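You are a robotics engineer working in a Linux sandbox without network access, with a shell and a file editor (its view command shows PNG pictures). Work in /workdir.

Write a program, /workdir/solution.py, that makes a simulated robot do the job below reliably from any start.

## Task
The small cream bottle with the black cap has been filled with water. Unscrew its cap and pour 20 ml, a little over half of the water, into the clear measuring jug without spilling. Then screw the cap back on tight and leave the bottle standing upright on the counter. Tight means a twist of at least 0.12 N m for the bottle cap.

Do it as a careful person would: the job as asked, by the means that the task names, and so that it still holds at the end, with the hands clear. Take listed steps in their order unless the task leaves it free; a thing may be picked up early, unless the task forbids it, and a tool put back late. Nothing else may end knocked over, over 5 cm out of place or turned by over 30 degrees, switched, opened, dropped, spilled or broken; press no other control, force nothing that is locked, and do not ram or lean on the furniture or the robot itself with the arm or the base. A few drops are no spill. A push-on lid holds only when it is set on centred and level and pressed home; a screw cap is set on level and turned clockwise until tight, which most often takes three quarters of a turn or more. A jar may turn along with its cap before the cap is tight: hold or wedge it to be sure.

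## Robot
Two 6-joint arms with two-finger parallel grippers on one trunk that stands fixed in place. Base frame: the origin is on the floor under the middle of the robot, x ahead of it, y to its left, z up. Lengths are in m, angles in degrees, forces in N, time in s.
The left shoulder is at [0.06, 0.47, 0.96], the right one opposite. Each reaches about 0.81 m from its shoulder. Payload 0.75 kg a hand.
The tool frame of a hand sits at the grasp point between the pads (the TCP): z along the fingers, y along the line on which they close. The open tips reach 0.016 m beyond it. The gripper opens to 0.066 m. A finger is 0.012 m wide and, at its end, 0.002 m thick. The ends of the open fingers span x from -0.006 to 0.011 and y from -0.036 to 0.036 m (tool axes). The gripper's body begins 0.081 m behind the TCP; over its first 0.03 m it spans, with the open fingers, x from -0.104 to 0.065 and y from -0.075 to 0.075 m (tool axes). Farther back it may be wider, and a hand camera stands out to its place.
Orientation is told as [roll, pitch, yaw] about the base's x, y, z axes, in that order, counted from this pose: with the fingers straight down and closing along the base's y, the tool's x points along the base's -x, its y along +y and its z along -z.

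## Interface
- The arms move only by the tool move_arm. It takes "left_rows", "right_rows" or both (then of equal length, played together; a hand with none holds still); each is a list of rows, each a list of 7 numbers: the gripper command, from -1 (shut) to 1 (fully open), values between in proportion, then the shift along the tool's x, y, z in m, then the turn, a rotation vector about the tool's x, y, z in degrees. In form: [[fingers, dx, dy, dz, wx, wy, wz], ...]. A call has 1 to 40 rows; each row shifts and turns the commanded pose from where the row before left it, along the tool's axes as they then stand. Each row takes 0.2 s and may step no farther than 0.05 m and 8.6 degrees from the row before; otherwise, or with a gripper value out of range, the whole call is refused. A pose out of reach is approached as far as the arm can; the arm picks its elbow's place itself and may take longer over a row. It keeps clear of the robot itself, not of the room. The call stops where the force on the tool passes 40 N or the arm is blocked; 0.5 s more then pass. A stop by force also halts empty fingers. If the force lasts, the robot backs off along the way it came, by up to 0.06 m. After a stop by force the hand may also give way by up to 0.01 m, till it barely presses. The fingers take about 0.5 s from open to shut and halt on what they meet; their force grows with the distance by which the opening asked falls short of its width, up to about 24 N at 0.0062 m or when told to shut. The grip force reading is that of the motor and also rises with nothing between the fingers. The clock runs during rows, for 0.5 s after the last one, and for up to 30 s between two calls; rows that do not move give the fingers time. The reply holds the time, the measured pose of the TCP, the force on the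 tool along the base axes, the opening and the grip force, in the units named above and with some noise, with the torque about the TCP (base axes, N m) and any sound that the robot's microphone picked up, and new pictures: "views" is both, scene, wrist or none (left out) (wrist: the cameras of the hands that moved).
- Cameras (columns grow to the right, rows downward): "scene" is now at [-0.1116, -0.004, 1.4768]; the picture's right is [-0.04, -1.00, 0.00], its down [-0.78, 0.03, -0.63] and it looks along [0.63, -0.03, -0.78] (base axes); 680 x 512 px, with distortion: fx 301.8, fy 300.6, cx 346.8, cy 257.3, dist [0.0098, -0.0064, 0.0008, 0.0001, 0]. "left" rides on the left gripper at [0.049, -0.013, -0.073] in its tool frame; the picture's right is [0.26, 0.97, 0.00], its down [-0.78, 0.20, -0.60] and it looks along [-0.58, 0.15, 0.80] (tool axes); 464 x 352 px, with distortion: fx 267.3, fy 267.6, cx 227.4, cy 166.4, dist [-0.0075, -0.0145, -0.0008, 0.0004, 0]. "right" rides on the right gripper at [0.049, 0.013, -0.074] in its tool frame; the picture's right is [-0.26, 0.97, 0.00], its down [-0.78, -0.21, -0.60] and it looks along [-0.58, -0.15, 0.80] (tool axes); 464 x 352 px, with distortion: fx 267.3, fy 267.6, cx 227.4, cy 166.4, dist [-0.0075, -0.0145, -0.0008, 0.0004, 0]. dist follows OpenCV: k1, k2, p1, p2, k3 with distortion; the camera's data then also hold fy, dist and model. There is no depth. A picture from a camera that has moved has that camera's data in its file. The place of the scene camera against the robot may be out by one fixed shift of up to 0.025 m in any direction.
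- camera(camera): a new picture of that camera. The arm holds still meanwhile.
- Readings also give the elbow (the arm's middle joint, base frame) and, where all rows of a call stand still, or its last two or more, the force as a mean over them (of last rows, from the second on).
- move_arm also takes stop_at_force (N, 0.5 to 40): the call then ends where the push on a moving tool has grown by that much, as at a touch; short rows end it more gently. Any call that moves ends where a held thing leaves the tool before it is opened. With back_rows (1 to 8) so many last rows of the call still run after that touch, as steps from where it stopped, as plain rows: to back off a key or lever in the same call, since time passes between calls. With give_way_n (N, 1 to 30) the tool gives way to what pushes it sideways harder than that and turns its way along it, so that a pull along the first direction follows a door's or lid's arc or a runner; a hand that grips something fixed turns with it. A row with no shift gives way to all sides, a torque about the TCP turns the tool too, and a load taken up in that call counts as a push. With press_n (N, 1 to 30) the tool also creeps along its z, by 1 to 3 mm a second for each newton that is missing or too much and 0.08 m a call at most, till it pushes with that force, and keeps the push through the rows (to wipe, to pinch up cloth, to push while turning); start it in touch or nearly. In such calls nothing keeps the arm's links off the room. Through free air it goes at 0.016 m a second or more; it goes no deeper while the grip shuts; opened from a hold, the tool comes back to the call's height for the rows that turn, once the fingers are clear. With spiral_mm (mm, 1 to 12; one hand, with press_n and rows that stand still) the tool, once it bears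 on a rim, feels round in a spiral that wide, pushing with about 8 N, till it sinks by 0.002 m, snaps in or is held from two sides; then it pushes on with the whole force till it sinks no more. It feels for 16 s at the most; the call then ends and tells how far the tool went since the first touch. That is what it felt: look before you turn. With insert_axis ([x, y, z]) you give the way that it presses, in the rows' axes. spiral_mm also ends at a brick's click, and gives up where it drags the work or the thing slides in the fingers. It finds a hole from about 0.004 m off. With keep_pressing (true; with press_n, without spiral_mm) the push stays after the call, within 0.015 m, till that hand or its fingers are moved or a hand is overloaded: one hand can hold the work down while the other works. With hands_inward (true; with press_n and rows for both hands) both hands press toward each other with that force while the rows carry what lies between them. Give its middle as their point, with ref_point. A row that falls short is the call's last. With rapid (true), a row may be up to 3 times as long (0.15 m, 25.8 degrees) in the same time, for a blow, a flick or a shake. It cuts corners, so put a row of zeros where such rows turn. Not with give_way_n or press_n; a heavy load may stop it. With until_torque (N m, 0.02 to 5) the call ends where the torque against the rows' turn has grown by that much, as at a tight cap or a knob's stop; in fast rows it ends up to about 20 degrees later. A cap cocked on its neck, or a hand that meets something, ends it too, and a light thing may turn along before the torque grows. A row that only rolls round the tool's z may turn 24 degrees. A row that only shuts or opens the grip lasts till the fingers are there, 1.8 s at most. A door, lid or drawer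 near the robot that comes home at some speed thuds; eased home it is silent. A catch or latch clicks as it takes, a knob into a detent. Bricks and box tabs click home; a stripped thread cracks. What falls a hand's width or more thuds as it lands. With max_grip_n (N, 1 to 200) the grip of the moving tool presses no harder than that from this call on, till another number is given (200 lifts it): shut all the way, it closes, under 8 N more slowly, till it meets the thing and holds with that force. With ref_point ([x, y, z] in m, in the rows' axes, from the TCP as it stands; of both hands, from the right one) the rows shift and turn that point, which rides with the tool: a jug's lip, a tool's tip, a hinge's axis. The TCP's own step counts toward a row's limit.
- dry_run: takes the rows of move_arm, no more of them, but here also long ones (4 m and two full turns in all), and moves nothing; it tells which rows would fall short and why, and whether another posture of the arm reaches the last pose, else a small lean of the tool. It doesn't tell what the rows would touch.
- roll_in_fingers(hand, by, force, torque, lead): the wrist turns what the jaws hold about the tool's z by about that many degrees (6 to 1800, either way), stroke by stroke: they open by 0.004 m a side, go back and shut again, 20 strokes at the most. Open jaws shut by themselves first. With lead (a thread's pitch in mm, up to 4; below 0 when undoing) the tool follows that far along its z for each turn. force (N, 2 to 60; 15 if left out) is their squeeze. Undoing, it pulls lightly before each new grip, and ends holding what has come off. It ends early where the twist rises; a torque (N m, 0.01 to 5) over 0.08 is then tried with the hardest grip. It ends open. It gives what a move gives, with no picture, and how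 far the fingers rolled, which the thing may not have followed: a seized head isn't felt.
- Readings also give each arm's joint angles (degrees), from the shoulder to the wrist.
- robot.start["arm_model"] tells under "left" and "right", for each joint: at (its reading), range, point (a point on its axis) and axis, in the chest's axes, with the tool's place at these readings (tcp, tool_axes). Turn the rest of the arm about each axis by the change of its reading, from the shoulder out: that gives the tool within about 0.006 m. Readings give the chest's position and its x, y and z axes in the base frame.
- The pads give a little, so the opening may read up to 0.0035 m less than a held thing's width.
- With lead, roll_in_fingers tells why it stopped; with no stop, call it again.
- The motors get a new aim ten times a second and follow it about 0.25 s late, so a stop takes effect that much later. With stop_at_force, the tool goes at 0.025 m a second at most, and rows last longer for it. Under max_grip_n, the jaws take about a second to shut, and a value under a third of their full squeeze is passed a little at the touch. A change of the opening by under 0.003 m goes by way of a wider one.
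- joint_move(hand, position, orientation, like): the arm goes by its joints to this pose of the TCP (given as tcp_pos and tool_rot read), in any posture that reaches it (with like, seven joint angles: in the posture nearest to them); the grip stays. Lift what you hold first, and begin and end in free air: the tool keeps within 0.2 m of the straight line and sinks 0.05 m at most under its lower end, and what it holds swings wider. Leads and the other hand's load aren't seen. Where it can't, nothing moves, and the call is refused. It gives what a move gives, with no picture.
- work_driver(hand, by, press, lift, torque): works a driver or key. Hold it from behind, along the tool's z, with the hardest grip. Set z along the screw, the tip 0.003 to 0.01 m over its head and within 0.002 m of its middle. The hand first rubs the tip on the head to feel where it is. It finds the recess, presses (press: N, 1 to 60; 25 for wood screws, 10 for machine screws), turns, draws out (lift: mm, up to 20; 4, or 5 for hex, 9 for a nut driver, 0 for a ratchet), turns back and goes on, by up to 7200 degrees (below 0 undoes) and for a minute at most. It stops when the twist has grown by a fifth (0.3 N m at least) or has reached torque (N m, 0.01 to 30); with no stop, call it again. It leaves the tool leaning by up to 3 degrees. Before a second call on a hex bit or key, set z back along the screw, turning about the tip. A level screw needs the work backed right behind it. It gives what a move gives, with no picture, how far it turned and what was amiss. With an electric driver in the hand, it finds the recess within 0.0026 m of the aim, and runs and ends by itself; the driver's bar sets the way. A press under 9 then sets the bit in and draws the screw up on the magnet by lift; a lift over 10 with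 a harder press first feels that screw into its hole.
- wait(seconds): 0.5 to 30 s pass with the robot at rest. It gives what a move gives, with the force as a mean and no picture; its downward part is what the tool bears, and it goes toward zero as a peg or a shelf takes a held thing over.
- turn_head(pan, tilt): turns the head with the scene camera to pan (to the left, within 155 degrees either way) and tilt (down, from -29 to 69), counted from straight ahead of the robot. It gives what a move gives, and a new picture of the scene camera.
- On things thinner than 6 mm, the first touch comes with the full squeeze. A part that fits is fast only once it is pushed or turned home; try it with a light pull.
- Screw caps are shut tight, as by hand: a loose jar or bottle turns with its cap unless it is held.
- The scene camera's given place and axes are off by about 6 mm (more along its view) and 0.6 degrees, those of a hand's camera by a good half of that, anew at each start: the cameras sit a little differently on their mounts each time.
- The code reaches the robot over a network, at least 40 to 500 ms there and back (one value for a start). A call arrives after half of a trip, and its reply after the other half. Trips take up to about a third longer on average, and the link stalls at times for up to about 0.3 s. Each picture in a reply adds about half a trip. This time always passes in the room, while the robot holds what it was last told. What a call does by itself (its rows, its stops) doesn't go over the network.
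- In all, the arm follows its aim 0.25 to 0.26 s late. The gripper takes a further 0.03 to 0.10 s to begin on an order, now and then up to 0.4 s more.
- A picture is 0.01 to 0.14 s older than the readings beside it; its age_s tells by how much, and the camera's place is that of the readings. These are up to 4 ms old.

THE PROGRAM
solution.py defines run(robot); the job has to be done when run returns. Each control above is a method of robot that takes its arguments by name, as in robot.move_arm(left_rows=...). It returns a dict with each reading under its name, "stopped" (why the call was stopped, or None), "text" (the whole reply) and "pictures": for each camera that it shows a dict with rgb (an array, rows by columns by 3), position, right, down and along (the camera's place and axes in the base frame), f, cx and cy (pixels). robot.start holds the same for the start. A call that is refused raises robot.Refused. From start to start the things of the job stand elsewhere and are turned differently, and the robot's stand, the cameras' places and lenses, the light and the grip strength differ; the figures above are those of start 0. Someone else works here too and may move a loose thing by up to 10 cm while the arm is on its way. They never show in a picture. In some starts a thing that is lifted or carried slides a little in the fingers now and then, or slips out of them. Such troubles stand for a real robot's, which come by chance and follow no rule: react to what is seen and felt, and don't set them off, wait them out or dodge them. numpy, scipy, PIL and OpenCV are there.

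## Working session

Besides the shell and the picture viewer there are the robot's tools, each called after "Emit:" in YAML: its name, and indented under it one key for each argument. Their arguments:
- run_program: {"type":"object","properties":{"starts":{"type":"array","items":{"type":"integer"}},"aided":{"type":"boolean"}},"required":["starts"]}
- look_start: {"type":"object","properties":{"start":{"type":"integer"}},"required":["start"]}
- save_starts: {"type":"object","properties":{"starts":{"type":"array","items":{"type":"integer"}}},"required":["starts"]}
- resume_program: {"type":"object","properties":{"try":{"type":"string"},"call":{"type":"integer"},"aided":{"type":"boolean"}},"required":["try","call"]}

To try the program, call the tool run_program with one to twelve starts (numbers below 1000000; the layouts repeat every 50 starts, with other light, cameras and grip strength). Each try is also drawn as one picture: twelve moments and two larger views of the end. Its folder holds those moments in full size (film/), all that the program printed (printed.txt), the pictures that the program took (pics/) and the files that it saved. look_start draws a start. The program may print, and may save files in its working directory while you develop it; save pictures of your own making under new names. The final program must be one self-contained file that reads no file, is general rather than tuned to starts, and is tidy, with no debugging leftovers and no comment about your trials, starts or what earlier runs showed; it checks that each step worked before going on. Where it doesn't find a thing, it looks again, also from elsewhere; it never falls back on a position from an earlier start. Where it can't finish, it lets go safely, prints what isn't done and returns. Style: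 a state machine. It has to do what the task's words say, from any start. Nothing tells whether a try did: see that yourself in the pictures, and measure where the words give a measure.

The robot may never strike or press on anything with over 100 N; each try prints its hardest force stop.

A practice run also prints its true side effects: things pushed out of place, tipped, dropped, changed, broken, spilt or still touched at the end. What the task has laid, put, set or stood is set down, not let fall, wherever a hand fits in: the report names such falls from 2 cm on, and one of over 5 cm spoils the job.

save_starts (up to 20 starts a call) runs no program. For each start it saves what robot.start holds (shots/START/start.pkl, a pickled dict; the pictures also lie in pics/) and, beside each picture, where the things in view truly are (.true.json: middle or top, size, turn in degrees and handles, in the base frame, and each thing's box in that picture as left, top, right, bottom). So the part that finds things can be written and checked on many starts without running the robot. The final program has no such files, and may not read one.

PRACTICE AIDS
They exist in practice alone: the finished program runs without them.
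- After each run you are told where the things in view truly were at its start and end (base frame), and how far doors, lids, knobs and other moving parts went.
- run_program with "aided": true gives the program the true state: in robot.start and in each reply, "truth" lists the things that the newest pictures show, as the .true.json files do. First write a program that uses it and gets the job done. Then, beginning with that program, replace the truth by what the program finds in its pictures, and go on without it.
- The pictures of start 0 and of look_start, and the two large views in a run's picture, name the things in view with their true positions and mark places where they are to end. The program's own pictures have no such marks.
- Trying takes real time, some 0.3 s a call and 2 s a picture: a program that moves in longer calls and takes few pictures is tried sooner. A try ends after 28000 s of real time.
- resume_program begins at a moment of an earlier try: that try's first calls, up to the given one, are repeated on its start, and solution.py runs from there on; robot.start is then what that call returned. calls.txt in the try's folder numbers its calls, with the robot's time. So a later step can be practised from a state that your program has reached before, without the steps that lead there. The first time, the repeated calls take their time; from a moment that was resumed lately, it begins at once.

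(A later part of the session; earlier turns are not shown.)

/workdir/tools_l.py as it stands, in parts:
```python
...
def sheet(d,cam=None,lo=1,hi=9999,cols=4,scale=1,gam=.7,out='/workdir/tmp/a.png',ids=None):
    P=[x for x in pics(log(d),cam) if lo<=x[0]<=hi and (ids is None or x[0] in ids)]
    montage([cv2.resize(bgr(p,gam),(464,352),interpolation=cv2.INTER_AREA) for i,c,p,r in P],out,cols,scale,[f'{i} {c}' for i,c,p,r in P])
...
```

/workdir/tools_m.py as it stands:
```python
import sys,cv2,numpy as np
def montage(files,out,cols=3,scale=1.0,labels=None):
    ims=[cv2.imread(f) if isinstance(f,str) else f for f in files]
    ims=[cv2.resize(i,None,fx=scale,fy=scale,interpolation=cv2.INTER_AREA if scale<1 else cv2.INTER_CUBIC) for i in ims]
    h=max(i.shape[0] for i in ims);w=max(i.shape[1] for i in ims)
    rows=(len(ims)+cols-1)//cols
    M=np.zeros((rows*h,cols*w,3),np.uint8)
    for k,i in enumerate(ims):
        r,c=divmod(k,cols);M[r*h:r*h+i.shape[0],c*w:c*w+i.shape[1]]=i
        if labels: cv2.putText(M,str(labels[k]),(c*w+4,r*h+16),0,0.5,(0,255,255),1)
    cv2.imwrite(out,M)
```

```bash
cd /workdir; cat src/g_job.py | sed -n '420,540p'; cat src/e_counter.py
```

```text
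        self.grip(left, 0.024)
        felt = [0, 0]
        while left.twist < STROKE and np.mean(felt[-3:]) < TIGHT_TWIST and felt[-1] < TIGHT_TWIST + 0.07:
            lately = np.mean(felt[-2:])
            felt.append(self.twist_after(10 if lately < 0.08 else 3 if lately < 0.15 else 2) - free)
        self.note("turned", left.twist, free, np.array(felt))
        if left.twist >= STROKE and np.mean(felt[-8:]) < 0.16:
            self.stage = "shut"
            raise Setback("the cap does not take the thread")
        self.stage = "tight"
        return "take_back"

    def take_back(self):
        left, right = self.left, self.right
        if not left.holds:
            self.centre_on_cap((0.03, 0.015, 0))
            self.grip(left, 0.024)
        left.rest()
        self.let_go(right, 0.12)
        right.sweep(self.right_parking())
        left.roll_to(0)
        self.see_held_cap(0.5)
        return "put_down"

    def choose_spot(self):
        """A bare place on the counter, clear of the jug, as near as can be to where the bottle stood."""
        self.locate_jug(HEAD_POSES[:2])
        view, spots = self.scene(*HEAD_POSES[0]), []
        counter = counter_colour(view)
        for foot in np.c_[grid((0.12, 0.015), (0.16, 0.02)) + [0.39, 0.18], np.full(17 * 17, COUNTER)]:
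            bare = bare_share(view, foot + circles([(10, 0), (30, 0), (50, 0)], 16), counter)
            crowded = max(0, 0.2 - np.linalg.norm(foot - self.jug))
            spots.append((np.linalg.norm((foot - self.bottle.p)[:2]) + (1 - bare) + 5 * crowded, *foot))
        for _, *foot in sorted(spots):
            if self.left.reaches(self.cap_grasp(Pose(foot + (BOTTLE_HEIGHT + 0.08) * Z), 0, 0)):
                return np.array(foot)

    def lower(self, grasp):
        """Lower what the left hand holds till the counter bears it, at about this pose of the tool."""
        hand = self.left
        hand.sweep(self.high_over(grasp), 0.025)
        hand.sweep(grasp.shifted(0.07 * Z), 0.02)
        hand.go(grasp.shifted(0.045 * Z), 0.003, 0.01)
        hand.line(hand.aim.shifted(-0.02 * Z), 0.005)
        heights = [np.inf, hand.pose.p[2]]
        for _ in range(16):
            hand.line(hand.aim.shifted(-0.004 * Z), 0.002)
            heights.append(hand.pose.p[2])
            if heights[-3] - heights[-1] < 0.0025:
                self.note("down", (hand.pose.p - grasp.p) * 1000, np.diff(heights[1:]) * 1000)
                return
        raise Setback("the counter was not felt")

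    def put_down(self):
        hand = self.left
        top = self.choose_spot() + BOTTLE_HEIGHT * Z
        grasp = self.cap_grasp(Pose(top), 0, 0)
        self.note("spot", top)
        self.lower(grasp)
        hand.look()  # dev
        self.say("touch")
        cap = hand.pose @ self.cap_in_hand
        self.let_go(hand, 0.05)
        self.see_cap(Pose(cap.p), 0.012)
        self.standing = True
        hand.sweep(self.high_over(grasp))
        self.park_left()
        self.scene(0, 50)  # dev
        return "done"

    def recover(self):
        """Clear the hands that hold nothing, and choose how to go on from what the others hold."""
        left, right = self.left, self.right
        self.call("wait", seconds=1)
        self.scene(0, 50)  # dev
        self.say(f"recover {left.holds} {right.holds}")
        if right.holds and self.stage == "open":
            right.roll_to(0, 5)
            left.line(left.aim @ Pose([0, 0, -0.03]), 0.01)
            ways = ["go_to_jug"] * (not self.pour_done) + ["come_back"] if left.holds else []
        elif right.holds:
            self.let_go(left, 0.035)
            onward = {"shut": ["regrip" if self.style[0] else "unscrew"], "loose": ["tighten"], "tight": []}
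            ways = onward[self.stage] + ["take_back"]
        else:
            if np.linalg.norm(right.pose.p - self.right_parking().p) > 0.05:
                self.let_go(right, 0.08)
                right.sweep(self.right_parking())
            if left.holds:
                ways = ["carry"] * (self.stage != "tight") + ["put_down"]
            else:
                self.let_go(left, 0.03)
                left.sweep(self.high_over(left.pose) if left.pose.p[2] < 1.05 else left.pose)
                self.park_left()
                ways = ["survey"]
        for way in ways:
            self.tries[way] += 1
            if self.tries[way] <= 4:
                return way
        return "done"

    def unfinished(self):
        return [what for what, done in (("pouring 20 ml", self.pour_done),
                                        ("screwing the cap on tight", self.stage == "tight"),
                                        ("standing the bottle on the counter", self.standing)) if not done]


def run(robot):
    job, state, setbacks = Job(robot), "prepare", 0
    while state != "done" and setbacks < 30:
        try:
            state = getattr(job, state)()
        except Setback as setback:
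            print(f"Setback in {state}: {setback}.")
            state, setbacks = "recover", setbacks + 1
        job.mark(state)
    print("Not done: " + ", ".join(job.unfinished()) + "." if job.unfinished() else f"Done; poured {job.poured:.1f} ml.")


COUNTER = 0.80
JUG_HEIGHT = 0.145
JUG_FOOT = 0.040


class Plan:
    """A picture laid out on a level plane over the counter, as seen from above."""

    STEP = 0.002

    def __init__(self, view, height):
        x, y = np.meshgrid(np.arange(0.1, 0.74, self.STEP), np.arange(-0.6, 0.62, self.STEP), indexing="ij")
        self.points = np.stack([x, y, np.full_like(x, height)], axis=-1)
        pixels = view.project(self.points)
        self.shown = view.shows(pixels, 6)
        self.rgb = cv2.remap(view.rgb, pixels.astype(np.float32), None, cv2.INTER_CUBIC,
                             borderMode=cv2.BORDER_REPLICATE).clip(0)
        self.light = np.log(self.rgb.mean(axis=2) + 10)

    def around(self, image, radius, count):
        """For each place, the image's values at so many points on a circle round it."""
        angles = np.linspace(0, 2 * np.pi, count, endpoint=False)
        moves = radius / self.STEP * np.column_stack([np.cos(angles), np.sin(angles)])
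        return np.array([cv2.warpAffine(image, np.array([[1, 0, -dy], [0, 1, -dx]]), image.shape[::-1],
                                        borderMode=cv2.BORDER_REPLICATE) for dx, dy in moves])

    def peaks(self, score, least, count):
        """The best places, at least 3 cm apart, with their scores."""
        score, found = np.where(self.shown, score, -np.inf), []
        while len(found) < count and score.max() > least:
            place = self.points[np.unravel_index(score.argmax(), score.shape)]
            found.append((place, score.max()))
            score[np.linalg.norm(self.points - place, axis=-1) < 0.03] = -np.inf
        return found


def find_jug(view):
    """The middle of the thin dark circle in the jug's foot and its apparent radius, or None."""
    plan = Plan(view, COUNTER)
    grey = cv2.GaussianBlur(np.log((plan.rgb[..., 2] + 10) / (plan.rgb[..., 0] + 10)), (0, 0), 1.5)
    step = plan.around(grey, JUG_FOOT + 0.004, 24) - plan.around(grey, JUG_FOOT + 0.022, 24)
    greyer = np.sort(np.clip(step, -0.1, 0.1), axis=0)[12:].mean(axis=0) / 0.1
    lines = []
    for radius in JUG_FOOT * np.array([0.985, 1.015, 1.045]):
        inner, line, outer = (plan.around(plan.light, radius + dr, 36) for dr in (-0.005, 0, 0.005))
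        lines.append(np.clip(np.minimum(inner, outer) - line, -0.02, 0.04).mean(axis=0) / 0.04)
    found = plan.peaks(np.max(lines, axis=0) + 0.5 * greyer, 0.95, 1)
    if not found:
        return None
    rim, light = circles([(1000, 0)], 90), np.log(view.gray + 10)

    def paleness(circle):
        inner, line, outer = (view.sample(view.project(np.r_[circle[:2], COUNTER] + (circle[2] + dr) * rim), light)
                              for dr in (-0.004, 0, 0.004))
        return np.clip(line - (inner + outer) / 2, -0.15, 0.05).mean()

    first = np.r_[found[0][0][:2], JUG_FOOT]
    circle = minimize(paleness, first, method="Nelder-Mead",
                      options={"initial_simplex": first + 0.0015 * np.eye(4, 3), "xatol": 1e-5}).x
    return np.r_[circle[:2], COUNTER], circle[2]


def find_caps(view, height):
    """Places of small black spots at this height, the clearest first."""
    plan = Plan(view, height - 0.007)
    light = cv2.GaussianBlur(plan.light, (0, 0), 1.0)
    inside = np.maximum(plan.around(light, 0.007, 8).mean(axis=0), light)
    outside = np.sort(plan.around(light, 0.022, 12), axis=0)[2:7].mean(axis=0)
    return [(place + 0.007 * Z, score) for place, score in plan.peaks(outside - inside, 0.3, 12)]


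def find_ring(view, near):
    """The middle of the open bottle's dark ring, at the height of this point and near it, or None."""
    plan = Plan(view, near[2])
    inner, line, outer = (plan.around(plan.light, radius, 16) for radius in (0.005, 0.0103, 0.0155))
    score = np.clip(np.minimum(inner, outer) - line, -0.1, 0.15).mean(axis=0) / 0.15
    found = plan.peaks(score * (np.linalg.norm(plan.points - near, axis=-1) < 0.075), 0.8, 1)
    return found[0][0] if found else None


def counter_colour(view):
    """The commonest colour of the counter within the arms' reach."""
    points = np.c_[grid((0.12, 0.01), (0.3, 0.01)) + [0.42, 0.05], np.full(25 * 61, COUNTER)]
    pixels = view.project(points)
    return np.median(view.colours(pixels[view.shows(pixels)]), axis=0)


def bare_share(view, points, counter):
    """How many of these points of the counter have its colour."""
    odd = np.log((view.colours(view.project(points)) + 10) / (counter + 10))
    return np.mean((np.abs(odd.mean(axis=1)) < 0.45) & (np.ptp(odd, axis=1) < 0.2))


def find_bottles(view):
    """Tops of black caps over a foot that has bare counter round it, the likeliest first."""
    counter, found = counter_colour(view), []
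    for top, score in find_caps(view, COUNTER + BOTTLE_HEIGHT):
        bare = bare_share(view, top + circles([(32, -93), (45, -93)], 24), counter)
        pose, _ = best_shift(view, head_outline(view, Pose(top)), Pose(top), grid((0.016, 0.002), (0.016, 0.002), (0, 1)))
        pose, share = fit_outline(view, head_outline, pose, [0.005, 0.005, 0.001, 0.1, 0.1, 0.1], (2, 2))
        found.append((pose.p, score * bare * share ** 2))
    return sorted(found, key=lambda item: -item[1])
```

```bash
cd /workdir; cat src/c_view.py src/d_shapes.py
```

```text
class View:
    """A picture together with the pose of its camera in some frame."""

    def __init__(self, picture, pose=None):
        self.picture = picture
        self.rgb = np.asarray(picture["rgb"], np.float32)
        self.gray = self.rgb.mean(axis=2)
        self.focal = np.array([picture["f"], picture.get("fy", picture["f"])])
        self.centre = np.array([picture["cx"], picture["cy"]])
        self.dist = np.array(picture.get("dist", np.zeros(5)), float)
        axes = np.column_stack([picture["right"], picture["down"], picture["along"]])
        self.free = np.ones(self.gray.shape, np.uint8)
        self.pose = pose or Pose(picture["position"], Rotation.from_matrix(axes).as_matrix())

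    def distort(self, x, y):
        k1, k2, p1, p2, k3 = self.dist
        r2 = np.minimum(x * x + y * y, 3.0)
        radial = 1 + r2 * (k1 + r2 * (k2 + r2 * k3))
        return np.stack([x * radial + 2 * p1 * x * y + p2 * (r2 + 2 * x * x),
                         y * radial + 2 * p2 * x * y + p1 * (r2 + 2 * y * y)], axis=-1)

    def project(self, points):
        seen = self.pose.inv @ points
        depth = np.maximum(seen[..., 2], 1e-3)
        return self.distort(seen[..., 0] / depth, seen[..., 1] / depth) * self.focal + self.centre

    def ray(self, pixels):
        wanted = (np.asarray(pixels, float) - self.centre) / self.focal
        flat = wanted
        for _ in range(4):
            flat = flat + wanted - self.distort(flat[..., 0], flat[..., 1])
        return unit(np.concatenate([flat, np.ones_like(flat[..., :1])], axis=-1)) @ self.pose.R.T

    def at_height(self, pixels, height):
        ray = self.ray(pixels)
        return self.pose.p + ray * (height - self.pose.p[2]) / ray[..., 2:]

    def shows(self, pixels, margin=2):
        size = np.array(self.gray.shape[::-1])
        within = np.all((pixels >= margin) & (pixels <= size - 1 - margin), axis=-1)
        column, row = np.moveaxis(np.clip(pixels, 0, size - 1).round().astype(int), -1, 0)
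        return within & (self.free[row, column] > 0)

    def hide(self, points, margin=2):
        """Mark the convex solid spanned by these points as blocking the view."""
        corners = cv2.convexHull(np.clip(self.project(points), -5000, 5000).round().astype(np.int32))
        cv2.fillConvexPoly(self.free, corners, 0)
        cv2.polylines(self.free, [corners], True, 0, 2 * margin)

    def sample(self, pixels, image=None):
        image = self.gray if image is None else image
        return map_coordinates(image, [pixels[..., 1], pixels[..., 0]], order=1, mode="nearest")

    def colours(self, pixels):
        return np.stack([self.sample(pixels, self.rgb[..., channel]) for channel in range(3)], axis=-1)


class Outline:
    """Points on the edge of a dark shape, with the edge's direction and the way outward."""

    def __init__(self, points, along, outward):
        self.points = points
        self.along = np.broadcast_to(along, points.shape)
        self.outward = np.broadcast_to(outward, points.shape)

    @staticmethod
    def join(parts):
        return Outline(*(np.vstack([getattr(part, key) for part in parts])
                         for key in ("points", "along", "outward")))

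    def only(self, keep):
        return Outline(self.points[keep], self.along[keep], self.outward[keep])

    def in_picture(self, view, pose):
        """Pixels of the points and the picture's outward normals there."""
        pixels = view.project(pose @ self.points)
        along = unit(view.project(pose @ (self.points + 1e-4 * self.along)) - pixels + 1e-12)
        outward = view.project(pose @ (self.points + 1e-4 * self.outward)) - pixels
        normals = along[:, ::-1] * [1, -1]
        return pixels, normals * np.sign(np.sum(normals * outward, axis=1, keepdims=True))


def find_edges(view, pixels, normals, reach):
    """Offset along each normal, and height, of the clearest step from dark to bright."""
    steps = np.arange(-reach - 2, reach + 2.01, 0.25)
    line = pixels[:, None] + steps[:, None] * normals[:, None]
    aside = (normals[:, ::-1] * [1, -1])[:, None]
    profile = sum(view.sample(line + k * aside) for k in (-1, 0, 1)) / 3
    rise, steps = profile[:, 8:] - profile[:, :-8], steps[4:-4]
    merit = rise / np.sqrt(profile[:, :-8] + 20) * np.exp(-0.25 * (steps / reach) ** 2)
    best = merit[:, 4:-4].argmax(axis=1) + 4
    window = best[:, None] + np.arange(-4, 5)
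    near = np.take_along_axis(rise, window, axis=1)
    height = near.max(axis=1)
    weight = np.maximum(near - 0.7 * height[:, None], 0) + 1e-9
    return np.sum(weight * steps[window], axis=1) / weight.sum(axis=1), height


def nudged(pose, change):
    return pose @ Pose(change[:3], turn(change[3:]))


def fit_outline(view, shape, pose, spread, reaches=(5, 4, 3, 2, 2), prior=None):
    """Fit a shape's pose to the picture's edges.

    shape(view, pose) gives the Outline; spread tells how far the pose may lie from the prior
    (m and degrees, in the shape's axes). Gives the pose and the share of the outline found.
    """
    prior, spread = prior or pose, np.array(spread, float)
    nudges = np.diag([1e-5] * 3 + [1e-2] * 3)
    share = 0.0
    for reach in reaches:
        outline = shape(view, pose)
        pixels, normals = outline.in_picture(view, pose)
        shown = view.shows(pixels)
        if shown.sum() < 8:
            return pose, 0.0
        points, pixels, normals = outline.points[shown], pixels[shown], normals[shown]
        offsets, heights = find_edges(view, pixels, normals, reach)
        J = np.stack([np.sum((view.project(nudged(pose, n) @ points) - pixels) * normals, axis=1)
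                      / n.max() for n in nudges], axis=1) * spread
        back = pose.inv @ prior
        home = np.r_[back.p, turn_vector(back.R)] / spread
        trust = np.clip((heights - 4) / 12, 0, 1)
        change = np.zeros(6)
        for scale in np.linspace(reach / 2, reach / 5, 6):
            weight = trust / (1 + ((offsets - J @ change) / scale) ** 2) ** 2 / scale ** 2
            change = np.linalg.solve(J.T @ (weight[:, None] * J) + np.eye(6),
                                     J.T @ (weight * offsets) + home)
        share = np.mean((np.abs(offsets - J @ change) < 0.8) & (heights > 8))
        pose = nudged(pose, change * spread)
    return pose, share


def best_shift(view, outline, pose, shifts):
    """Of these shifts of the pose, the one at which the outline is darkest inside against outside."""
    _, normals = outline.in_picture(view, pose)
    pixels = view.project((pose @ outline.points)[None] + shifts[:, None])
    light = np.log(cv2.GaussianBlur(view.gray, (0, 0), 1.0) + 15)
    contrast = view.sample(pixels + 2 * normals, light) - view.sample(pixels - 2 * normals, light)
    score = np.mean(np.clip(contrast, -0.5, 0.5) * view.shows(pixels), axis=1)
    return pose.shifted(shifts[score.argmax()]), score.max()


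def grid(*ranges):
    """All points within +-extent at the given step, for each (extent, step)."""
    axes = [np.arange(-round(extent / step), round(extent / step) + 1) * step for extent, step in ranges]
    return np.stack(np.meshgrid(*axes, indexing="ij"), axis=-1).reshape(-1, len(ranges))


# Straight edges of a finger as the hand's camera sees them, in mm: x, distance behind the
# pad's face and z of both ends, then the way outward.
FINGER_EDGES = [((9.8, 4.89, 9.0), (16.7, 19.36, -25.0), (1, 0, 0)),
                ((-1.96, 0.23, 13.0), (-17.47, 4.51, -30.0), (-1, -1, 0)),
                ((4.5, 0.07, 15.21), (-1.0, 0.0, 14.98), (0, -1, 1))]


def finger_outline(gap):
    parts = []
    for side in (-1, 1):
        for (first, last, outward), count in zip(FINGER_EDGES, (20, 26, 8)):
            flip = np.array([1, side, 1])
            points = np.linspace(first, last, count) / 1000 + [0, gap / 2, 0]
            parts.append(Outline(points * flip, unit(points[-1] - points[0]) * flip, outward * flip))
    return Outline.join(parts)


def finger_solids(gap):
    """Corner points of both fingers in the tool frame."""
    corners = np.array([(8.8, 0, 15.4), (8.8, 2.8, 14), (-1.6, 0, 15), (19.8, 25.7, -40), (-24.7, 6.5, -50),
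                        (15, 45, -40), (-24.7, 45, -50)]) / 1000 + [0, gap / 2, 0]
    return [corners * [1, side, 1] for side in (-1, 1)]


def calibrate_mount(picture, mount, gap):
    """The camera's true pose in the tool frame, from where it sees its own fingers."""
    view, outline = View(picture, Pose()), finger_outline(gap)
    outline = Outline(mount.inv @ outline.points, outline.along @ mount.R, outline.outward @ mount.R)
    shift, _ = best_shift(view, outline, Pose(), grid((0.008, 0.0008), (0.008, 0.0008), (0.014, 0.002)))
    shift, share = fit_outline(view, lambda *_: outline, shift, [0.002, 0.002, 0.004, 0.2, 0.2, 0.3], prior=Pose())
    return mount @ shift.inv, share


def circles(profile, count=48):
    """Points on circles about the z axis, one circle for each (radius, height) in mm."""
    angle = np.linspace(0, 2 * np.pi, count, endpoint=False)
    return np.vstack([np.column_stack([r * np.cos(angle), r * np.sin(angle), np.full(count, z)])
                      for r, z in profile]) / 1000


def hull_outline(view, pose, points, count=90):
    """The silhouette of the convex solid spanned by these points."""
    pixels = view.project(pose @ points)
    corners = cv2.convexHull(pixels.astype(np.float32), returnPoints=False).ravel()
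    corners = np.append(corners, corners[0])
    length = np.r_[0, np.cumsum(np.linalg.norm(np.diff(pixels[corners], axis=0), axis=1) + 1e-6)]
    at = np.interp(np.linspace(0, length[-1], count, endpoint=False), length, np.arange(len(length)))
    first, last = points[corners[at.astype(int)]], points[corners[at.astype(int) + 1]]
    edge = first + (at % 1)[:, None] * (last - first)
    return Outline(edge, unit(last - first), unit(edge - points.mean(axis=0)))


def outside(view, pose, outline, solid, margin=1.5):
    """The part of an outline that is not in front of, or behind, this convex solid."""
    hull = cv2.convexHull(view.project(pose @ solid).astype(np.float32))
    depth = [cv2.pointPolygonTest(hull, tuple(pixel), True) for pixel in view.project(pose @ outline.points)]
    return outline.only(np.array(depth) < -margin)


def hole_outline(view, pose, radius, heights, count=40):
    """The edge of the hole through a flat ring."""
    rims = circles([(radius, z) for z in heights], count).reshape(2, count, 3)
    eye = pose.inv @ view.pose.p
    radial = unit(rims[0] * [1, 1, 0])
    near_side = radial @ unit(eye * [1, 1, 0]) > 0
    points = np.where((near_side == (eye[2] > rims[0, 0, 2]))[:, None], rims[1], rims[0])
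    return Outline(points, np.cross(Z, radial), -radial)


# The cap, and the dark ring on the bottle's neck, from the middle of the shut cap's top.
CAP = circles([(10.9, 0), (11.7, -0.5), (12, -1.6), (12, -14.75), (11.7, -15.15)])
RING = circles([(11.6, -20.6), (12, -19.9), (12, -19.35), (11.6, -18.65)])
BODY = circles([(15.5, -93), (15.5, -32)])
BOTTLE_HEIGHT = 0.093
BORE = 0.0142
CLEAR_LEVEL = 0.11


def cap_outline(view, pose):
    return hull_outline(view, pose, CAP)


def ring_outline(view, pose):
    return Outline.join([hull_outline(view, pose, RING, 60), hole_outline(view, pose, 8.7, (-20.2, -19.0))])


def head_outline(view, pose):
    """Cap and ring as one dark shape, as they look from above or from afar."""
    return hull_outline(view, pose, np.vstack([CAP, RING]))


def shut_outline(view, pose):
    """The cap on its bottle, with the ring under it, as they look from the side."""
    return Outline.join([outside(view, pose, cap_outline(view, pose), RING),
                         outside(view, pose, ring_outline(view, pose), CAP)])


def behind(shape, *solids):
    """The shape without the parts that these solids, given in its own frame, cover."""
    def uncovered(view, pose):
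        outline = shape(view, pose)
        for solid in solids:
            outline = outside(view, pose, outline, solid, 2.5)
        return outline
    return uncovered


def track(view, shape, pose, reach, tilt=3.0):
    """Fit a shape that lies within reach of this pose; gives its pose and the share of it found."""
    step, depths = max(0.001, reach / 25), round(reach / 0.01)
    shifts = grid((reach, step), (reach, step), (0, 1)) @ view.pose.R.T
    spread = [max(reach, 0.003)] * 3 + [tilt, tilt, 0.01]
    fits = []
    for depth in 0.007 * np.arange(-depths, depths + 1):
        first = pose.shifted(depth * unit(pose.p - view.pose.p))
        first, _ = best_shift(view, shape(view, first), first, shifts)
        fits.append(fit_outline(view, shape, first, spread, (4, 3, 3, 2, 2)))
    return max(fits, key=lambda fit: fit[1])


def wall(view, pose, angles, heights, radius, slope=0.0):
    """Pixels of the bottle's wall: a row for each height over its foot, a column for each bearing."""
    angle, height = np.meshgrid(np.radians(angles), heights)
    height = height + slope * radius * np.sin(angle - angle.mean())
    points = np.stack([radius * np.cos(angle), radius * np.sin(angle), height - BOTTLE_HEIGHT], axis=-1)
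    return view.project(pose @ points)


def bearing(pose, point):
    """The angle round the pose's z axis at which a point lies."""
    x, y, _ = pose.inv @ point
    return np.degrees(np.arctan2(y, x))


def find_window(looks):
    """The bearing of the gap in the yellowish label, from (view, bottle's pose) all round."""
    angles = np.array([bearing(pose, view.pose.p) + np.arange(-45, 46, 5) for view, pose in looks])
    colours = np.array([view.colours(wall(view, pose, seen, np.linspace(0.02, 0.05, 16), 0.0155)) + 5
                        for (view, pose), seen in zip(looks, angles)])
    yellowness = np.median(np.log(colours[..., 0] / colours[..., 2]), axis=1)
    greyness = yellowness.max(axis=0) - yellowness
    grey = np.clip(greyness / np.maximum(greyness.max(axis=0), 0.03), 0.3, 0.7) - 0.5
    centres = np.arange(0, 360, 3)
    nearness = np.cos(np.radians(angles.ravel() - centres[:, None]))
    return centres[(np.clip(4 * (nearness - 0.35), -1, 1) @ grey.ravel()).argmax()]


def water_solid(level):
    return circles([(1000 * BORE, -90), (1000 * BORE, 1000 * (level - BOTTLE_HEIGHT) + 1)])


def find_level(view, pose, lowest, highest):
    """The water's height over the bottle's foot, and how clearly it shows.

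    The surface meets the wall in a straight bright line, with the water brighter and bluer than the air.
    """
    angles = bearing(pose, view.pose.p) + np.linspace(-42, 42, 25)
    heights = np.arange(highest + 0.004, lowest - 0.004, -0.0002)
    strips = np.log(10 + np.array([view.colours(wall(view, pose, angles, heights, BORE, slope))
                                   for slope in np.linspace(-0.16, 0.16, 17)]))
    light, blue = strips.mean(axis=-1), strips[..., 2] - strips[..., :2].mean(axis=-1)
    line = -np.roll(gaussian_filter1d(light, 2.5, axis=1, order=2), -3, axis=1)
    marks = 5 * gaussian_filter1d(light, 2, axis=1, order=1) + 15 * (gaussian_filter1d(blue, 4, axis=1, order=1) + line)
    score = np.sort(marks, axis=2)[:, 20:-20, 3:11].mean(axis=2).max(axis=0)
    return heights[20 + score.argmax()], score.max()


def fit_open_bottle(view, place, level, reach):
    """Fit the ring of the bottle in the right hand; its lean shows only once the water has left it free."""
    shape = behind(ring_outline, water_solid(level))
    leans = (-0.02,) if level > 0.05 else (-0.09, -0.03, 0.03)
    fits = [track(view, shape, Pose(place, swing(Z, [-1, 0, lean])), reach, 2) for lean in leans]
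    return max(fits, key=lambda fit: fit[1])
```

```bash
cd /workdir; cat dev.py exp.py full.py tmp/ed.py tmp/sum.py tmp/tr.py py; ls runs | tail -30
```

```text
import pickle,sys,os,time,traceback
import numpy as np
class Rec:
    def __init__(s,robot):
        s._r=robot;s.Refused=robot.Refused;s.start=robot.start;s.log=[('start',{},robot.start)]
    def __getattr__(s,n):
        f=getattr(s._r,n)
        def g(**k):
            r=f(**k);s.log.append((n,k,r));return r
        return g
    def save(s):
        pickle.dump(s.log,open('log.pkl','wb'))
def load(*names):
    import glob
    ns={}
    for f in sorted(glob.glob('/workdir/src/*.py')):
        exec(compile(open(f).read(),f,'exec'),ns)
    return ns
def recorded(fn):
    def run(robot):
        r=Rec(robot)
        try: fn(r)
        except Exception: traceback.print_exc(file=sys.stdout)
        finally: r.save()
    return run
import dev,pickle,sys
NS=dev.load();globals().update(NS)
np.set_printoptions(precision=4,suppress=True,linewidth=200)
KEEP=('aim','grip','sag','mount','mount_share')
def plain(x):
    if isinstance(x,Pose): return ('Pose',x.p.copy(),x.R.copy())
    if isinstance(x,np.ndarray): return x.copy()
    if isinstance(x,list): return [plain(y) for y in x]
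    return x
def unplain(x):
    if isinstance(x,list): return [unplain(y) for y in x]
    return Pose(x[1],x[2]) if isinstance(x,tuple) and len(x)==3 and isinstance(x[0],str) and x[0]=='Pose' else x
def fmt(x):
    if isinstance(x,(float,np.floating)): return f'{x:.4g}'
    if isinstance(x,(list,tuple)): return '('+' '.join(fmt(y) for y in x)+')'
    if isinstance(x,np.ndarray): return '['+' '.join(f'{y:.1f}' if np.abs(x).max()>3 else f'{y:.3f}' for y in x.ravel())+']'
    if isinstance(x,Pose): return fmt(x.p*1000)+fmt(x.axis)
    return str(x)
class Dev(Job):
    def call(s,n,**k):
        r=Job.call(s,n,**k)
        r['aims']={a.side:(a.aim.p,a.aim.R) for a in (s.left,s.right)}
        r['mounts']={a.side:(a.mount.p,a.mount.R) for a in (s.left,s.right)}
        if r['stopped']: print(len(s.robot.log)-1,n,'STOP',r['stopped'])
        w=[l for l in words(r) if not l.startswith(('time','taken','left joints','right joints','stopped'))]
        if w: print(len(s.robot.log)-1,'WORDS',w)
        return r
    def note(s,*w): print(len(s.robot.log)-1,*[fmt(x) for x in w])
    def mark(s,name):
        s.robot.log[-1][2]['job']=({k:plain(v) for k,v in vars(s).items() if k not in ('robot','reading','left','right') and not isinstance(v,View)},{a.side:{k:plain(getattr(a,k)) for k in KEEP} for a in (s.left,s.right)})
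        s.say('== '+name)
    def truth(s): return {t['name']:t for t in s.reading.get('truth',[])}
    def say(s,tag,full=False):
        if not full: return print(len(s.robot.log)-1,tag,"t",s.reading["time"],*[fmt((np.array(t["centre"]),t.get("tilt"),t.get("yaw"))) for t in s.reading.get("truth",[]) if "shower" in t["name"]])
        print(len(s.robot.log)-1,tag,'t',s.reading['time'],*[f"{a.side[0]} {fmt(a.pose.p)} {a.gap}" for a in (s.left,s.right)],*[fmt((t['name'][:7],np.array(t['centre']),t.get('tilt'),t.get('yaw'))) for t in s.reading.get('truth',[]) if 'bottle' in t['name'] or 'jug' in t['name']])
def resumed(robot,run,i,cls=Dev):
    Lg=pickle.load(open(f'/workdir/runs/{run}/log.pkl','rb'))
    st=dict(Lg[0][2])
    for n,k,r in Lg[1:i+1]: st.update(r)
    st.update({k:v for k,v in robot.start.items() if k.startswith(('left_','right_'))})
    robot.start=Lg[0][2];j=cls(robot);j.reading=st;robot.log[:]=Lg[:i+1]
    a,b=st['job']
    for k,v in a.items(): setattr(j,k,unplain(v))
    for A in (j.left,j.right):
        for k,v in b[A.side].items(): setattr(A,k,unplain(v))
    return j
def quiet(): sys.stdout=open('out.txt','w',buffering=1)
def words(r): return [l for l in r['text'].split('\n') if not l.startswith(('left_','right_','chest','head'))]
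import sys;sys.path.insert(0,'/workdir')
import exp,dev
@dev.recorded
def run(robot):
    exp.quiet()
    exp.NS['Job']=exp.Dev
    exp.NS['run'](robot)
def sub(f,a,b):
    s=open(f).read();assert s.count(a)==1,(f,a,s.count(a));open(f,'w').write(s.replace(a,b))
def cut(f,a,b,new=''):
    s=open(f).read();assert s.count(a)==1,(a,s.count(a));i=s.index(a);k=s.index(b,i) if b else len(s);open(f,'w').write(s[:i]+new+s[k:])
G='/workdir/src/g_job.py';A='/workdir/src/b_arm.py';D='/workdir/src/d_shapes.py';E='/workdir/src/e_counter.py';C='/workdir/src/c_view.py'
from tools_l import *
import re
for d in runs(*sys.argv[1:]):
    T=open(f'runs/{d}/out.txt').read().split('\n');o=[]
    for l in T:
        w=l.split()
        if not w: continue
        if w[0] in('Setback','Done;','Not') or 'Error' in l or 'STOP' in l or 'WORDS' in l: o.append('\n    '+l[:170])
        elif len(w)>2 and w[1]=='poured' and abs(float(w[2]))>1.5: o.append(f'{float(w[2]):.1f}')
        elif len(w)>2 and w[1]=='turned' and len(w)>3: o.append(f'tw{float(w[2]):.0f}/{w[-1][:4]}')
        elif len(w)>2 and w[1]=='down': o.append('dz'+w[4].strip(']'))
        elif len(w)>2 and w[1]=='recover': o.append('\n    '+l[:120])
    print(d,' '.join(o))
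from tools_l import *
d,a,b=sys.argv[1],int(sys.argv[2]),int(sys.argv[3]);L=log(d)
for i in range(a,b+1):
    st=state(L,i);f=lambda x:' '.join(f'{1000*y:6.1f}' for y in x)
    print(i,L[i][0][:6],'L',f(st['left_tcp_pos']),'aim',f(st['aims']['left'][0]-np.array(st['left_tcp_pos'])),'F',st['left_ft_force'],'R',f(st['right_tcp_pos']),f"{1000*(st['aims']['right'][0][2]-st['right_tcp_pos'][2]):.1f}",st['left_finger_gap'],st['right_finger_gap'])
#!/bin/bash
cd /workdir; f=$1; shift; exec python -c "import sys;sys.path.insert(0,'/workdir');exec(compile(open('$f').read(),'$f','exec'))" "$@"
022_start21
022_start22
022_start23
022_start24
022_start25
022_start26
023_start17
024_start17
025_start17
026_start17
027_start50
027_start51
027_start52
027_start58
027_start60
027_start63
027_start65
027_start66
028_start27
028_start28
028_start29
028_start53
028_start54
028_start55
028_start56
028_start57
028_start59
028_start61
028_start62
028_start64
```

```bash
cd /workdir; cat tools_l.py; ls runs/028_start29 runs/028_start29/pics | head -120; tail -40 runs/028_start29/out.txt | cut -c1-220; ./py tmp/tr.py 028_start29 232 262
```

```text
import pickle,glob,sys
sys.path.insert(0,'/workdir')
from tools_m import *
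import dev
def log(d): return pickle.load(open(f'/workdir/runs/{d}/log.pkl','rb'))
def pics(L,cam=None):
    return [(i,c,p,r) for i,(n,k,r) in enumerate(L) for c,p in r.get('pictures',{}).items() if cam in (None,c)]
def bgr(p,gam=1): 
    i=p['rgb'][:,:,::-1].copy()
    return i if gam==1 else (255*(i/255.)**gam).astype('uint8')
def sheet(d,cam=None,lo=1,hi=9999,cols=4,scale=1,gam=.7,out='/workdir/tmp/a.png',ids=None):
    P=[x for x in pics(log(d),cam) if lo<=x[0]<=hi and (ids is None or x[0] in ids)]
    montage([cv2.resize(bgr(p,gam),(464,352),interpolation=cv2.INTER_AREA) for i,c,p,r in P],out,cols,scale,[f'{i} {c}' for i,c,p,r in P])
def draw(view,outlines,scale=2,gam=.6,crop=None,edges=None):
    im=cv2.resize(bgr(view.picture,gam),None,fx=scale,fy=scale,interpolation=cv2.INTER_CUBIC)
    for k,(o,pose) in enumerate(outlines):
        px=view.project(pose@(o.points if hasattr(o,'points') else o))
        for u in px:
            if np.all(np.abs(u)<3000): cv2.circle(im,tuple(int(v) for v in np.round(((u+.5)*scale-.5)*8)),7,[(0,0,255),(0,255,0),(255,128,0),(0,255,255)][k%4],-1,cv2.LINE_AA,3)
    if crop is not None:
        x,y,w,h=crop;x=int(np.clip(x,0,im.shape[1]/scale-w));y=int(np.clip(y,0,im.shape[0]/scale-h));im=im[int(y*scale):int((y+h)*scale),int(x*scale):int((x+w)*scale)]
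    return np.ascontiguousarray(im)
def state(L,i):
    s={}
    for n,k,r in L[:i+1]: s.update(r)
    return s
globals().update(dev.load())
np.set_printoptions(precision=3,suppress=True,linewidth=200)
def tool(st,h): return Pose(st[h+'_tcp_pos'],Rotation.from_euler("xyz",st[h+"_tool_rot"],degrees=True).as_matrix()@FINGERS_DOWN)
def hview(Lg,i,h=None):
    st=state(Lg,i);h=h or list(Lg[i][2]['pictures'])[0];v=View(Lg[i][2]['pictures'][h],Pose(*st['mounts'][h]))
    for f in finger_solids(st[h+'_finger_gap']): v.hide(f)
    return v,st
def tru(st,n): return [t for t in st['truth'] if n in t['name']][0]
import json
def shot(s,cam='scene'):
    st=pickle.load(open(f'/workdir/shots/{s}/start.pkl','rb'));T=json.load(open(glob.glob(f'/workdir/shots/{s}/**/*scene*.true.json',recursive=True)[0]))
    st['truth']=[x for x in T.values() if isinstance(x,list) and x and isinstance(x[0],dict)][0];return st
def unplain(x):
    if isinstance(x,list): return [unplain(y) for y in x]
    return Pose(x[1],x[2]) if isinstance(x,tuple) and len(x)==3 and isinstance(x[0],str) and x[0]=='Pose' else x
def runs(*pre): return [d.split('/')[-1] for p in pre for d in sorted(glob.glob(f'/workdir/runs/{p}_start*'),key=lambda d:int(d.split('start')[-1]))]
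def jobs(L): return [(i,{k:unplain(v) for k,v in r['job'][0].items()}) for i,(n,k,r) in enumerate(L) if 'job' in r]
runs/028_start29:
calls.txt
film
film.png
log.pkl
out.txt
pics
printed.txt
solution.py

runs/028_start29/pics:
000_left.json
000_left.png
000_right.json
000_right.png
000_scene.json
000_scene.png
002_left.json
002_left.png
004_right.json
004_right.png
007_right.json
007_right.png
008_scene.json
008_scene.png
009_scene.json
009_scene.png
011_left.json
011_left.png
012_scene.json
012_scene.png
018_left.json
018_left.png
023_left.json
023_left.png
029_left.json
029_left.png
033_left.json
033_left.png
040_left.json
040_left.png
045_right.json
045_right.png
050_right.json
050_right.png
055_right.json
055_right.png
058_right.json
058_right.png
060_right.json
060_right.png
063_right.json
063_right.png
065_right.json
065_right.png
080_left.json
080_left.png
084_left.json
084_left.png
089_left.json
089_left.png
092_left.json
092_left.png
100_left.json
100_left.png
103_right.json
103_right.png
105_scene.json
105_scene.png
106_scene.json
106_scene.png
108_scene.json
108_scene.png
109_scene.json
109_scene.png
111_scene.json
111_scene.png
112_scene.json
112_scene.png
114_scene.json
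114_scene.png
115_scene.json
115_scene.png
116_right.json
116_right.png
117_scene.json
117_scene.png
121_scene.json
121_scene.png
127_right.json
127_right.png
128_scene.json
128_scene.png
134_right.json
134_right.png
136_right.json
136_right.png
137_scene.json
137_scene.png
138_scene.json
138_scene.png
142_scene.json
142_scene.png
148_right.json
148_right.png
149_scene.json
149_scene.png
155_right.json
155_right.png
157_right.json
157_right.png
172_left.json
172_left.png
178_left.json
178_left.png
181_left.json
181_left.png
192_left.json
192_left.png
205_left.json
181 == screw_on t 389.1 ([0.287 0.180 1.078] 2 162)
182 turned 164.6
183 == tighten t 397.9 ([0.286 0.181 1.077] 2 162)
188 cap [1.139 -0.850 -0.836][-0.036 -0.017 -0.999] 0.7556
194 cap [-0.174 -0.323 2.079][-0.013 0.008 -1.000] 0.7556
202 gap 0.0223
220 turned -41 0.05397 [0.000 0.000 0.065 0.003 0.036 0.060 0.005 0.025 0.014 0.023 0.062 0.170 0.225 0.216 0.187 0.269 0.233 0.223 0.258 0.377]
220 == take_back t 466.3 ([0.285 0.181 1.080] 2 161)
227 cap [1.080 0.114 2.282][0.015 0.004 -1.000] 1
227 == put_down t 482.6 ([0.285 0.182 1.081] 2 120)
228 jug [0.369 -0.135 0.800] -0.01723
229 spot [0.450 0.220 0.893]
244 down [3.8 -1.8 2.0] [-3.8 -4.1 -4.4 -4.8 -3.6 -3.5 -4.8 -1.7 -0.4]
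245 touch t 523.8 ([0.454 0.216 0.845] 1 139)
249 cap [4.1 11.2 32.3][0.052 0.030 -0.998] 0.4222
Setback in put_down: the cap is not where it should be.
249 == recover t 530.8 ([0.460 0.229 0.875] 2 139)
251 recover False False t 534.9 ([0.461 0.229 0.877] 2 139)
256 == survey t 546.6 ([0.493 0.284 0.816] 90 151)
257 jug [0.370 -0.135 0.800] -0.01651
Setback in survey: the bottle was not found.
264 == recover t 566.8 ([0.493 0.284 0.816] 90 151)
266 recover False False t 571.5 ([0.493 0.284 0.816] 90 151)
271 == survey t 580.0 ([0.493 0.284 0.816] 90 151)
272 jug [0.369 -0.135 0.800] -0.01746
Setback in survey: the bottle was not found.
279 == recover t 601.6 ([0.493 0.284 0.816] 90 151)
281 recover False False t 606.1 ([0.493 0.284 0.816] 90 151)
286 == survey t 614.5 ([0.493 0.284 0.816] 90 151)
287 jug [0.367 -0.134 0.800] -0.02068
Setback in survey: the bottle was not found.
294 == recover t 635.6 ([0.493 0.284 0.816] 90 151)
296 recover False False t 640.1 ([0.493 0.284 0.816] 90 151)
301 == survey t 648.5 ([0.493 0.284 0.816] 90 151)
302 jug [0.369 -0.135 0.800] -0.018
Setback in survey: the bottle was not found.
309 == recover t 669.2 ([0.493 0.284 0.816] 90 151)
311 recover False False t 673.8 ([0.493 0.284 0.816] 90 151)
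316 == done t 682.3 ([0.493 0.284 0.816] 90 151)
Not done: standing the bottle on the counter.
232 move_a L  451.0  218.7  953.6 aim    0.6    0.4    0.2 F [3.6, -2.2, 5.5] R  479.8 -469.8 1130.9 10.8 0.0223 0.0656
233 move_a L  450.5  219.4  939.4 aim    0.4    1.5    0.3 F [2.2, -1.9, 6.7] R  479.7 -469.8 1131.0 10.7 0.0223 0.0656
234 move_a L  450.2  219.8  939.1 aim    1.2   -0.1    8.5 F [-5.7, 3.6, 0.3] R  479.6 -469.9 1131.1 10.6 0.0223 0.0656
235 move_a L  451.3  219.2  927.6 aim    0.1    0.5    0.0 F [2.4, -1.4, 6.8] R  479.6 -469.6 1131.3 10.4 0.0223 0.0656
236 move_a L  451.2  219.3  923.8 aim    0.2    0.4   -0.2 F [1.6, -2.2, 6.4] R  479.5 -469.7 1131.5 10.2 0.0223 0.0656
237 move_a L  451.5  219.5  919.7 aim   -0.1    0.2   -0.1 F [2.1, -1.9, 5.2] R  479.3 -469.7 1131.7 10.0 0.0223 0.0656
238 move_a L  451.6  219.3  915.3 aim   -0.2    0.4    0.3 F [3.0, -1.4, 6.1] R  479.3 -469.8 1131.8 9.9 0.0223 0.0656
239 move_a L  450.8  219.7  910.5 aim    0.6   -0.0    1.1 F [3.8, -2.1, 6.1] R  479.1 -470.1 1132.0 9.7 0.0223 0.0656
240 move_a L  451.7  219.3  906.9 aim   -0.3    0.4    0.7 F [0.6, -0.6, 5.9] R  479.0 -470.1 1132.1 9.6 0.0223 0.0656
241 move_a L  451.3  219.0  903.4 aim    0.1    0.7    0.2 F [2.9, -1.2, 6.0] R  478.9 -470.1 1132.3 9.4 0.0223 0.0656
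242 move_a L  451.3  219.6  898.6 aim    0.1    0.1    1.0 F [-0.3, 1.6, 3.5] R  478.8 -470.2 1132.4 9.3 0.0223 0.0656
243 move_a L  452.1  219.1  896.9 aim   -0.7    0.6   -1.3 F [3.1, -2.4, 8.2] R  478.8 -470.2 1132.7 9.0 0.0223 0.0656
244 move_a L  453.8  218.2  896.5 aim   -2.4    1.5   -4.9 F [7.1, -4.1, 14.7] R  478.7 -470.2 1132.8 8.9 0.0223 0.0656
245 camera L  453.8  218.2  896.5 aim   -2.4    1.5   -4.9 F [7.1, -4.1, 14.7] R  478.7 -470.2 1132.8 8.9 0.0223 0.0656
246 move_a L  453.8  218.1  896.5 aim   -0.4    1.2    3.0 F [5.1, -5.3, 7.9] R  478.7 -470.2 1132.9 8.8 0.0223 0.0656
247 move_a L  453.0  217.7  896.9 aim    0.4    1.6    2.6 F [-4.1, 1.2, -1.1] R  478.6 -470.2 1133.0 8.7 0.0505 0.0656
248 move_a L  449.0  220.8  926.3 aim    2.6   -0.5   23.2 F [-0.8, -0.2, -9.0] R  478.5 -470.2 1133.2 8.5 0.0505 0.0656
249 camera L  449.0  220.8  926.3 aim    2.6   -0.5   23.2 F [-0.8, -0.2, -9.0] R  478.5 -470.2 1133.2 8.5 0.0505 0.0656
250 wait L  449.8  220.3  927.6 aim    1.8   -0.0   21.9 F [2.6, -1.3, -8.9] R  478.3 -470.1 1133.4 8.3 0.0505 0.0656
251 turn_h L  450.0  220.5  928.1 aim    1.6   -0.2   21.4 F [2.6, -2.9, -7.0] R  478.2 -470.1 1133.4 8.3 0.0505 0.0656
252 move_a L  450.5  220.6  928.5 aim    0.2    0.6    9.9 F [9.3, -6.3, 2.4] R  478.2 -470.1 1133.5 8.2 0.0505 0.0656
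253 move_a L  450.3  220.8  928.4 aim    0.4    0.4   10.0 F [8.9, -5.2, 2.7] R  478.2 -470.1 1133.5 8.2 0.0505 0.0656
254 move_a L  448.7  221.7  945.1 aim    1.5   -0.2   23.2 F [-1.3, 0.4, -8.7] R  478.1 -470.1 1133.6 8.1 0.0505 0.0656
255 move_a L  434.2  231.2 1118.6 aim   -6.3    4.6   20.1 F [-1.7, 0.3, -9.6] R  478.0 -470.1 1133.7 8.0 0.0505 0.0656
256 move_a L  279.5  467.7 1151.2 aim   -5.2    2.6    2.3 F [10.4, -1.0, 10.3] R  478.0 -470.1 1133.9 7.8 0.0505 0.0656
257 turn_h L  279.4  468.0 1151.0 aim   -5.1    2.3    2.5 F [8.8, -1.6, 9.9] R  477.9 -470.1 1133.9 7.8 0.0505 0.0656
258 turn_h L  279.2  468.1 1150.7 aim   -4.9    2.2    2.8 F [8.6, -0.4, 6.7] R  478.2 -470.2 1133.8 7.9 0.0505 0.0656
259 turn_h L  279.0  468.5 1150.6 aim   -4.7    1.8    2.9 F [6.6, -0.7, 6.0] R  478.1 -470.2 1133.9 7.8 0.0505 0.0656
260 turn_h L  278.8  468.6 1150.5 aim   -4.5    1.7    3.0 F [7.0, -0.3, 5.1] R  478.1 -470.2 1134.0 7.7 0.0505 0.0656
261 turn_h L  278.7  468.6 1150.5 aim   -4.4    1.7    3.0 F [6.8, 0.4, 3.7] R  478.1 -470.2 1134.1 7.6 0.0505 0.0656
262 turn_h L  278.6  468.7 1150.5 aim   -4.3    1.6    3.0 F [5.8, -0.7, 3.2] R  478.0 -470.2 1134.2 7.5 0.0505 0.0656
```

```bash
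cd /workdir; cat > tmp/x.py <<'E'
from tools_l import *
sheet('028_start29',None,227,258,cols=3)
E
./py tmp/x.py; grep -n "24[4-9]\|25[0-6]" runs/028_start29/calls.txt | cut -c1-200 | head -20; cat runs/028_start29/printed.txt | tail
```

```text
110:110 244.1 s move_arm
111:111 246.6 s wait
112:112 247.0 s camera
113:113 252.8 s move_arm
114:114 253.1 s camera
115:115 255.4 s turn_head
244:244 523.8 s move_arm
245:245 524.3 s camera
246:246 526.0 s move_arm
247:247 528.0 s move_arm
248:248 530.8 s move_arm
249:249 531.2 s camera
250:250 533.5 s wait
251:251 534.9 s turn_head
252:252 536.6 s move_arm
253:253 538.0 s move_arm
254:254 540.3 s move_arm
255:255 543.0 s move_arm
256:256 546.6 s move_arm
```

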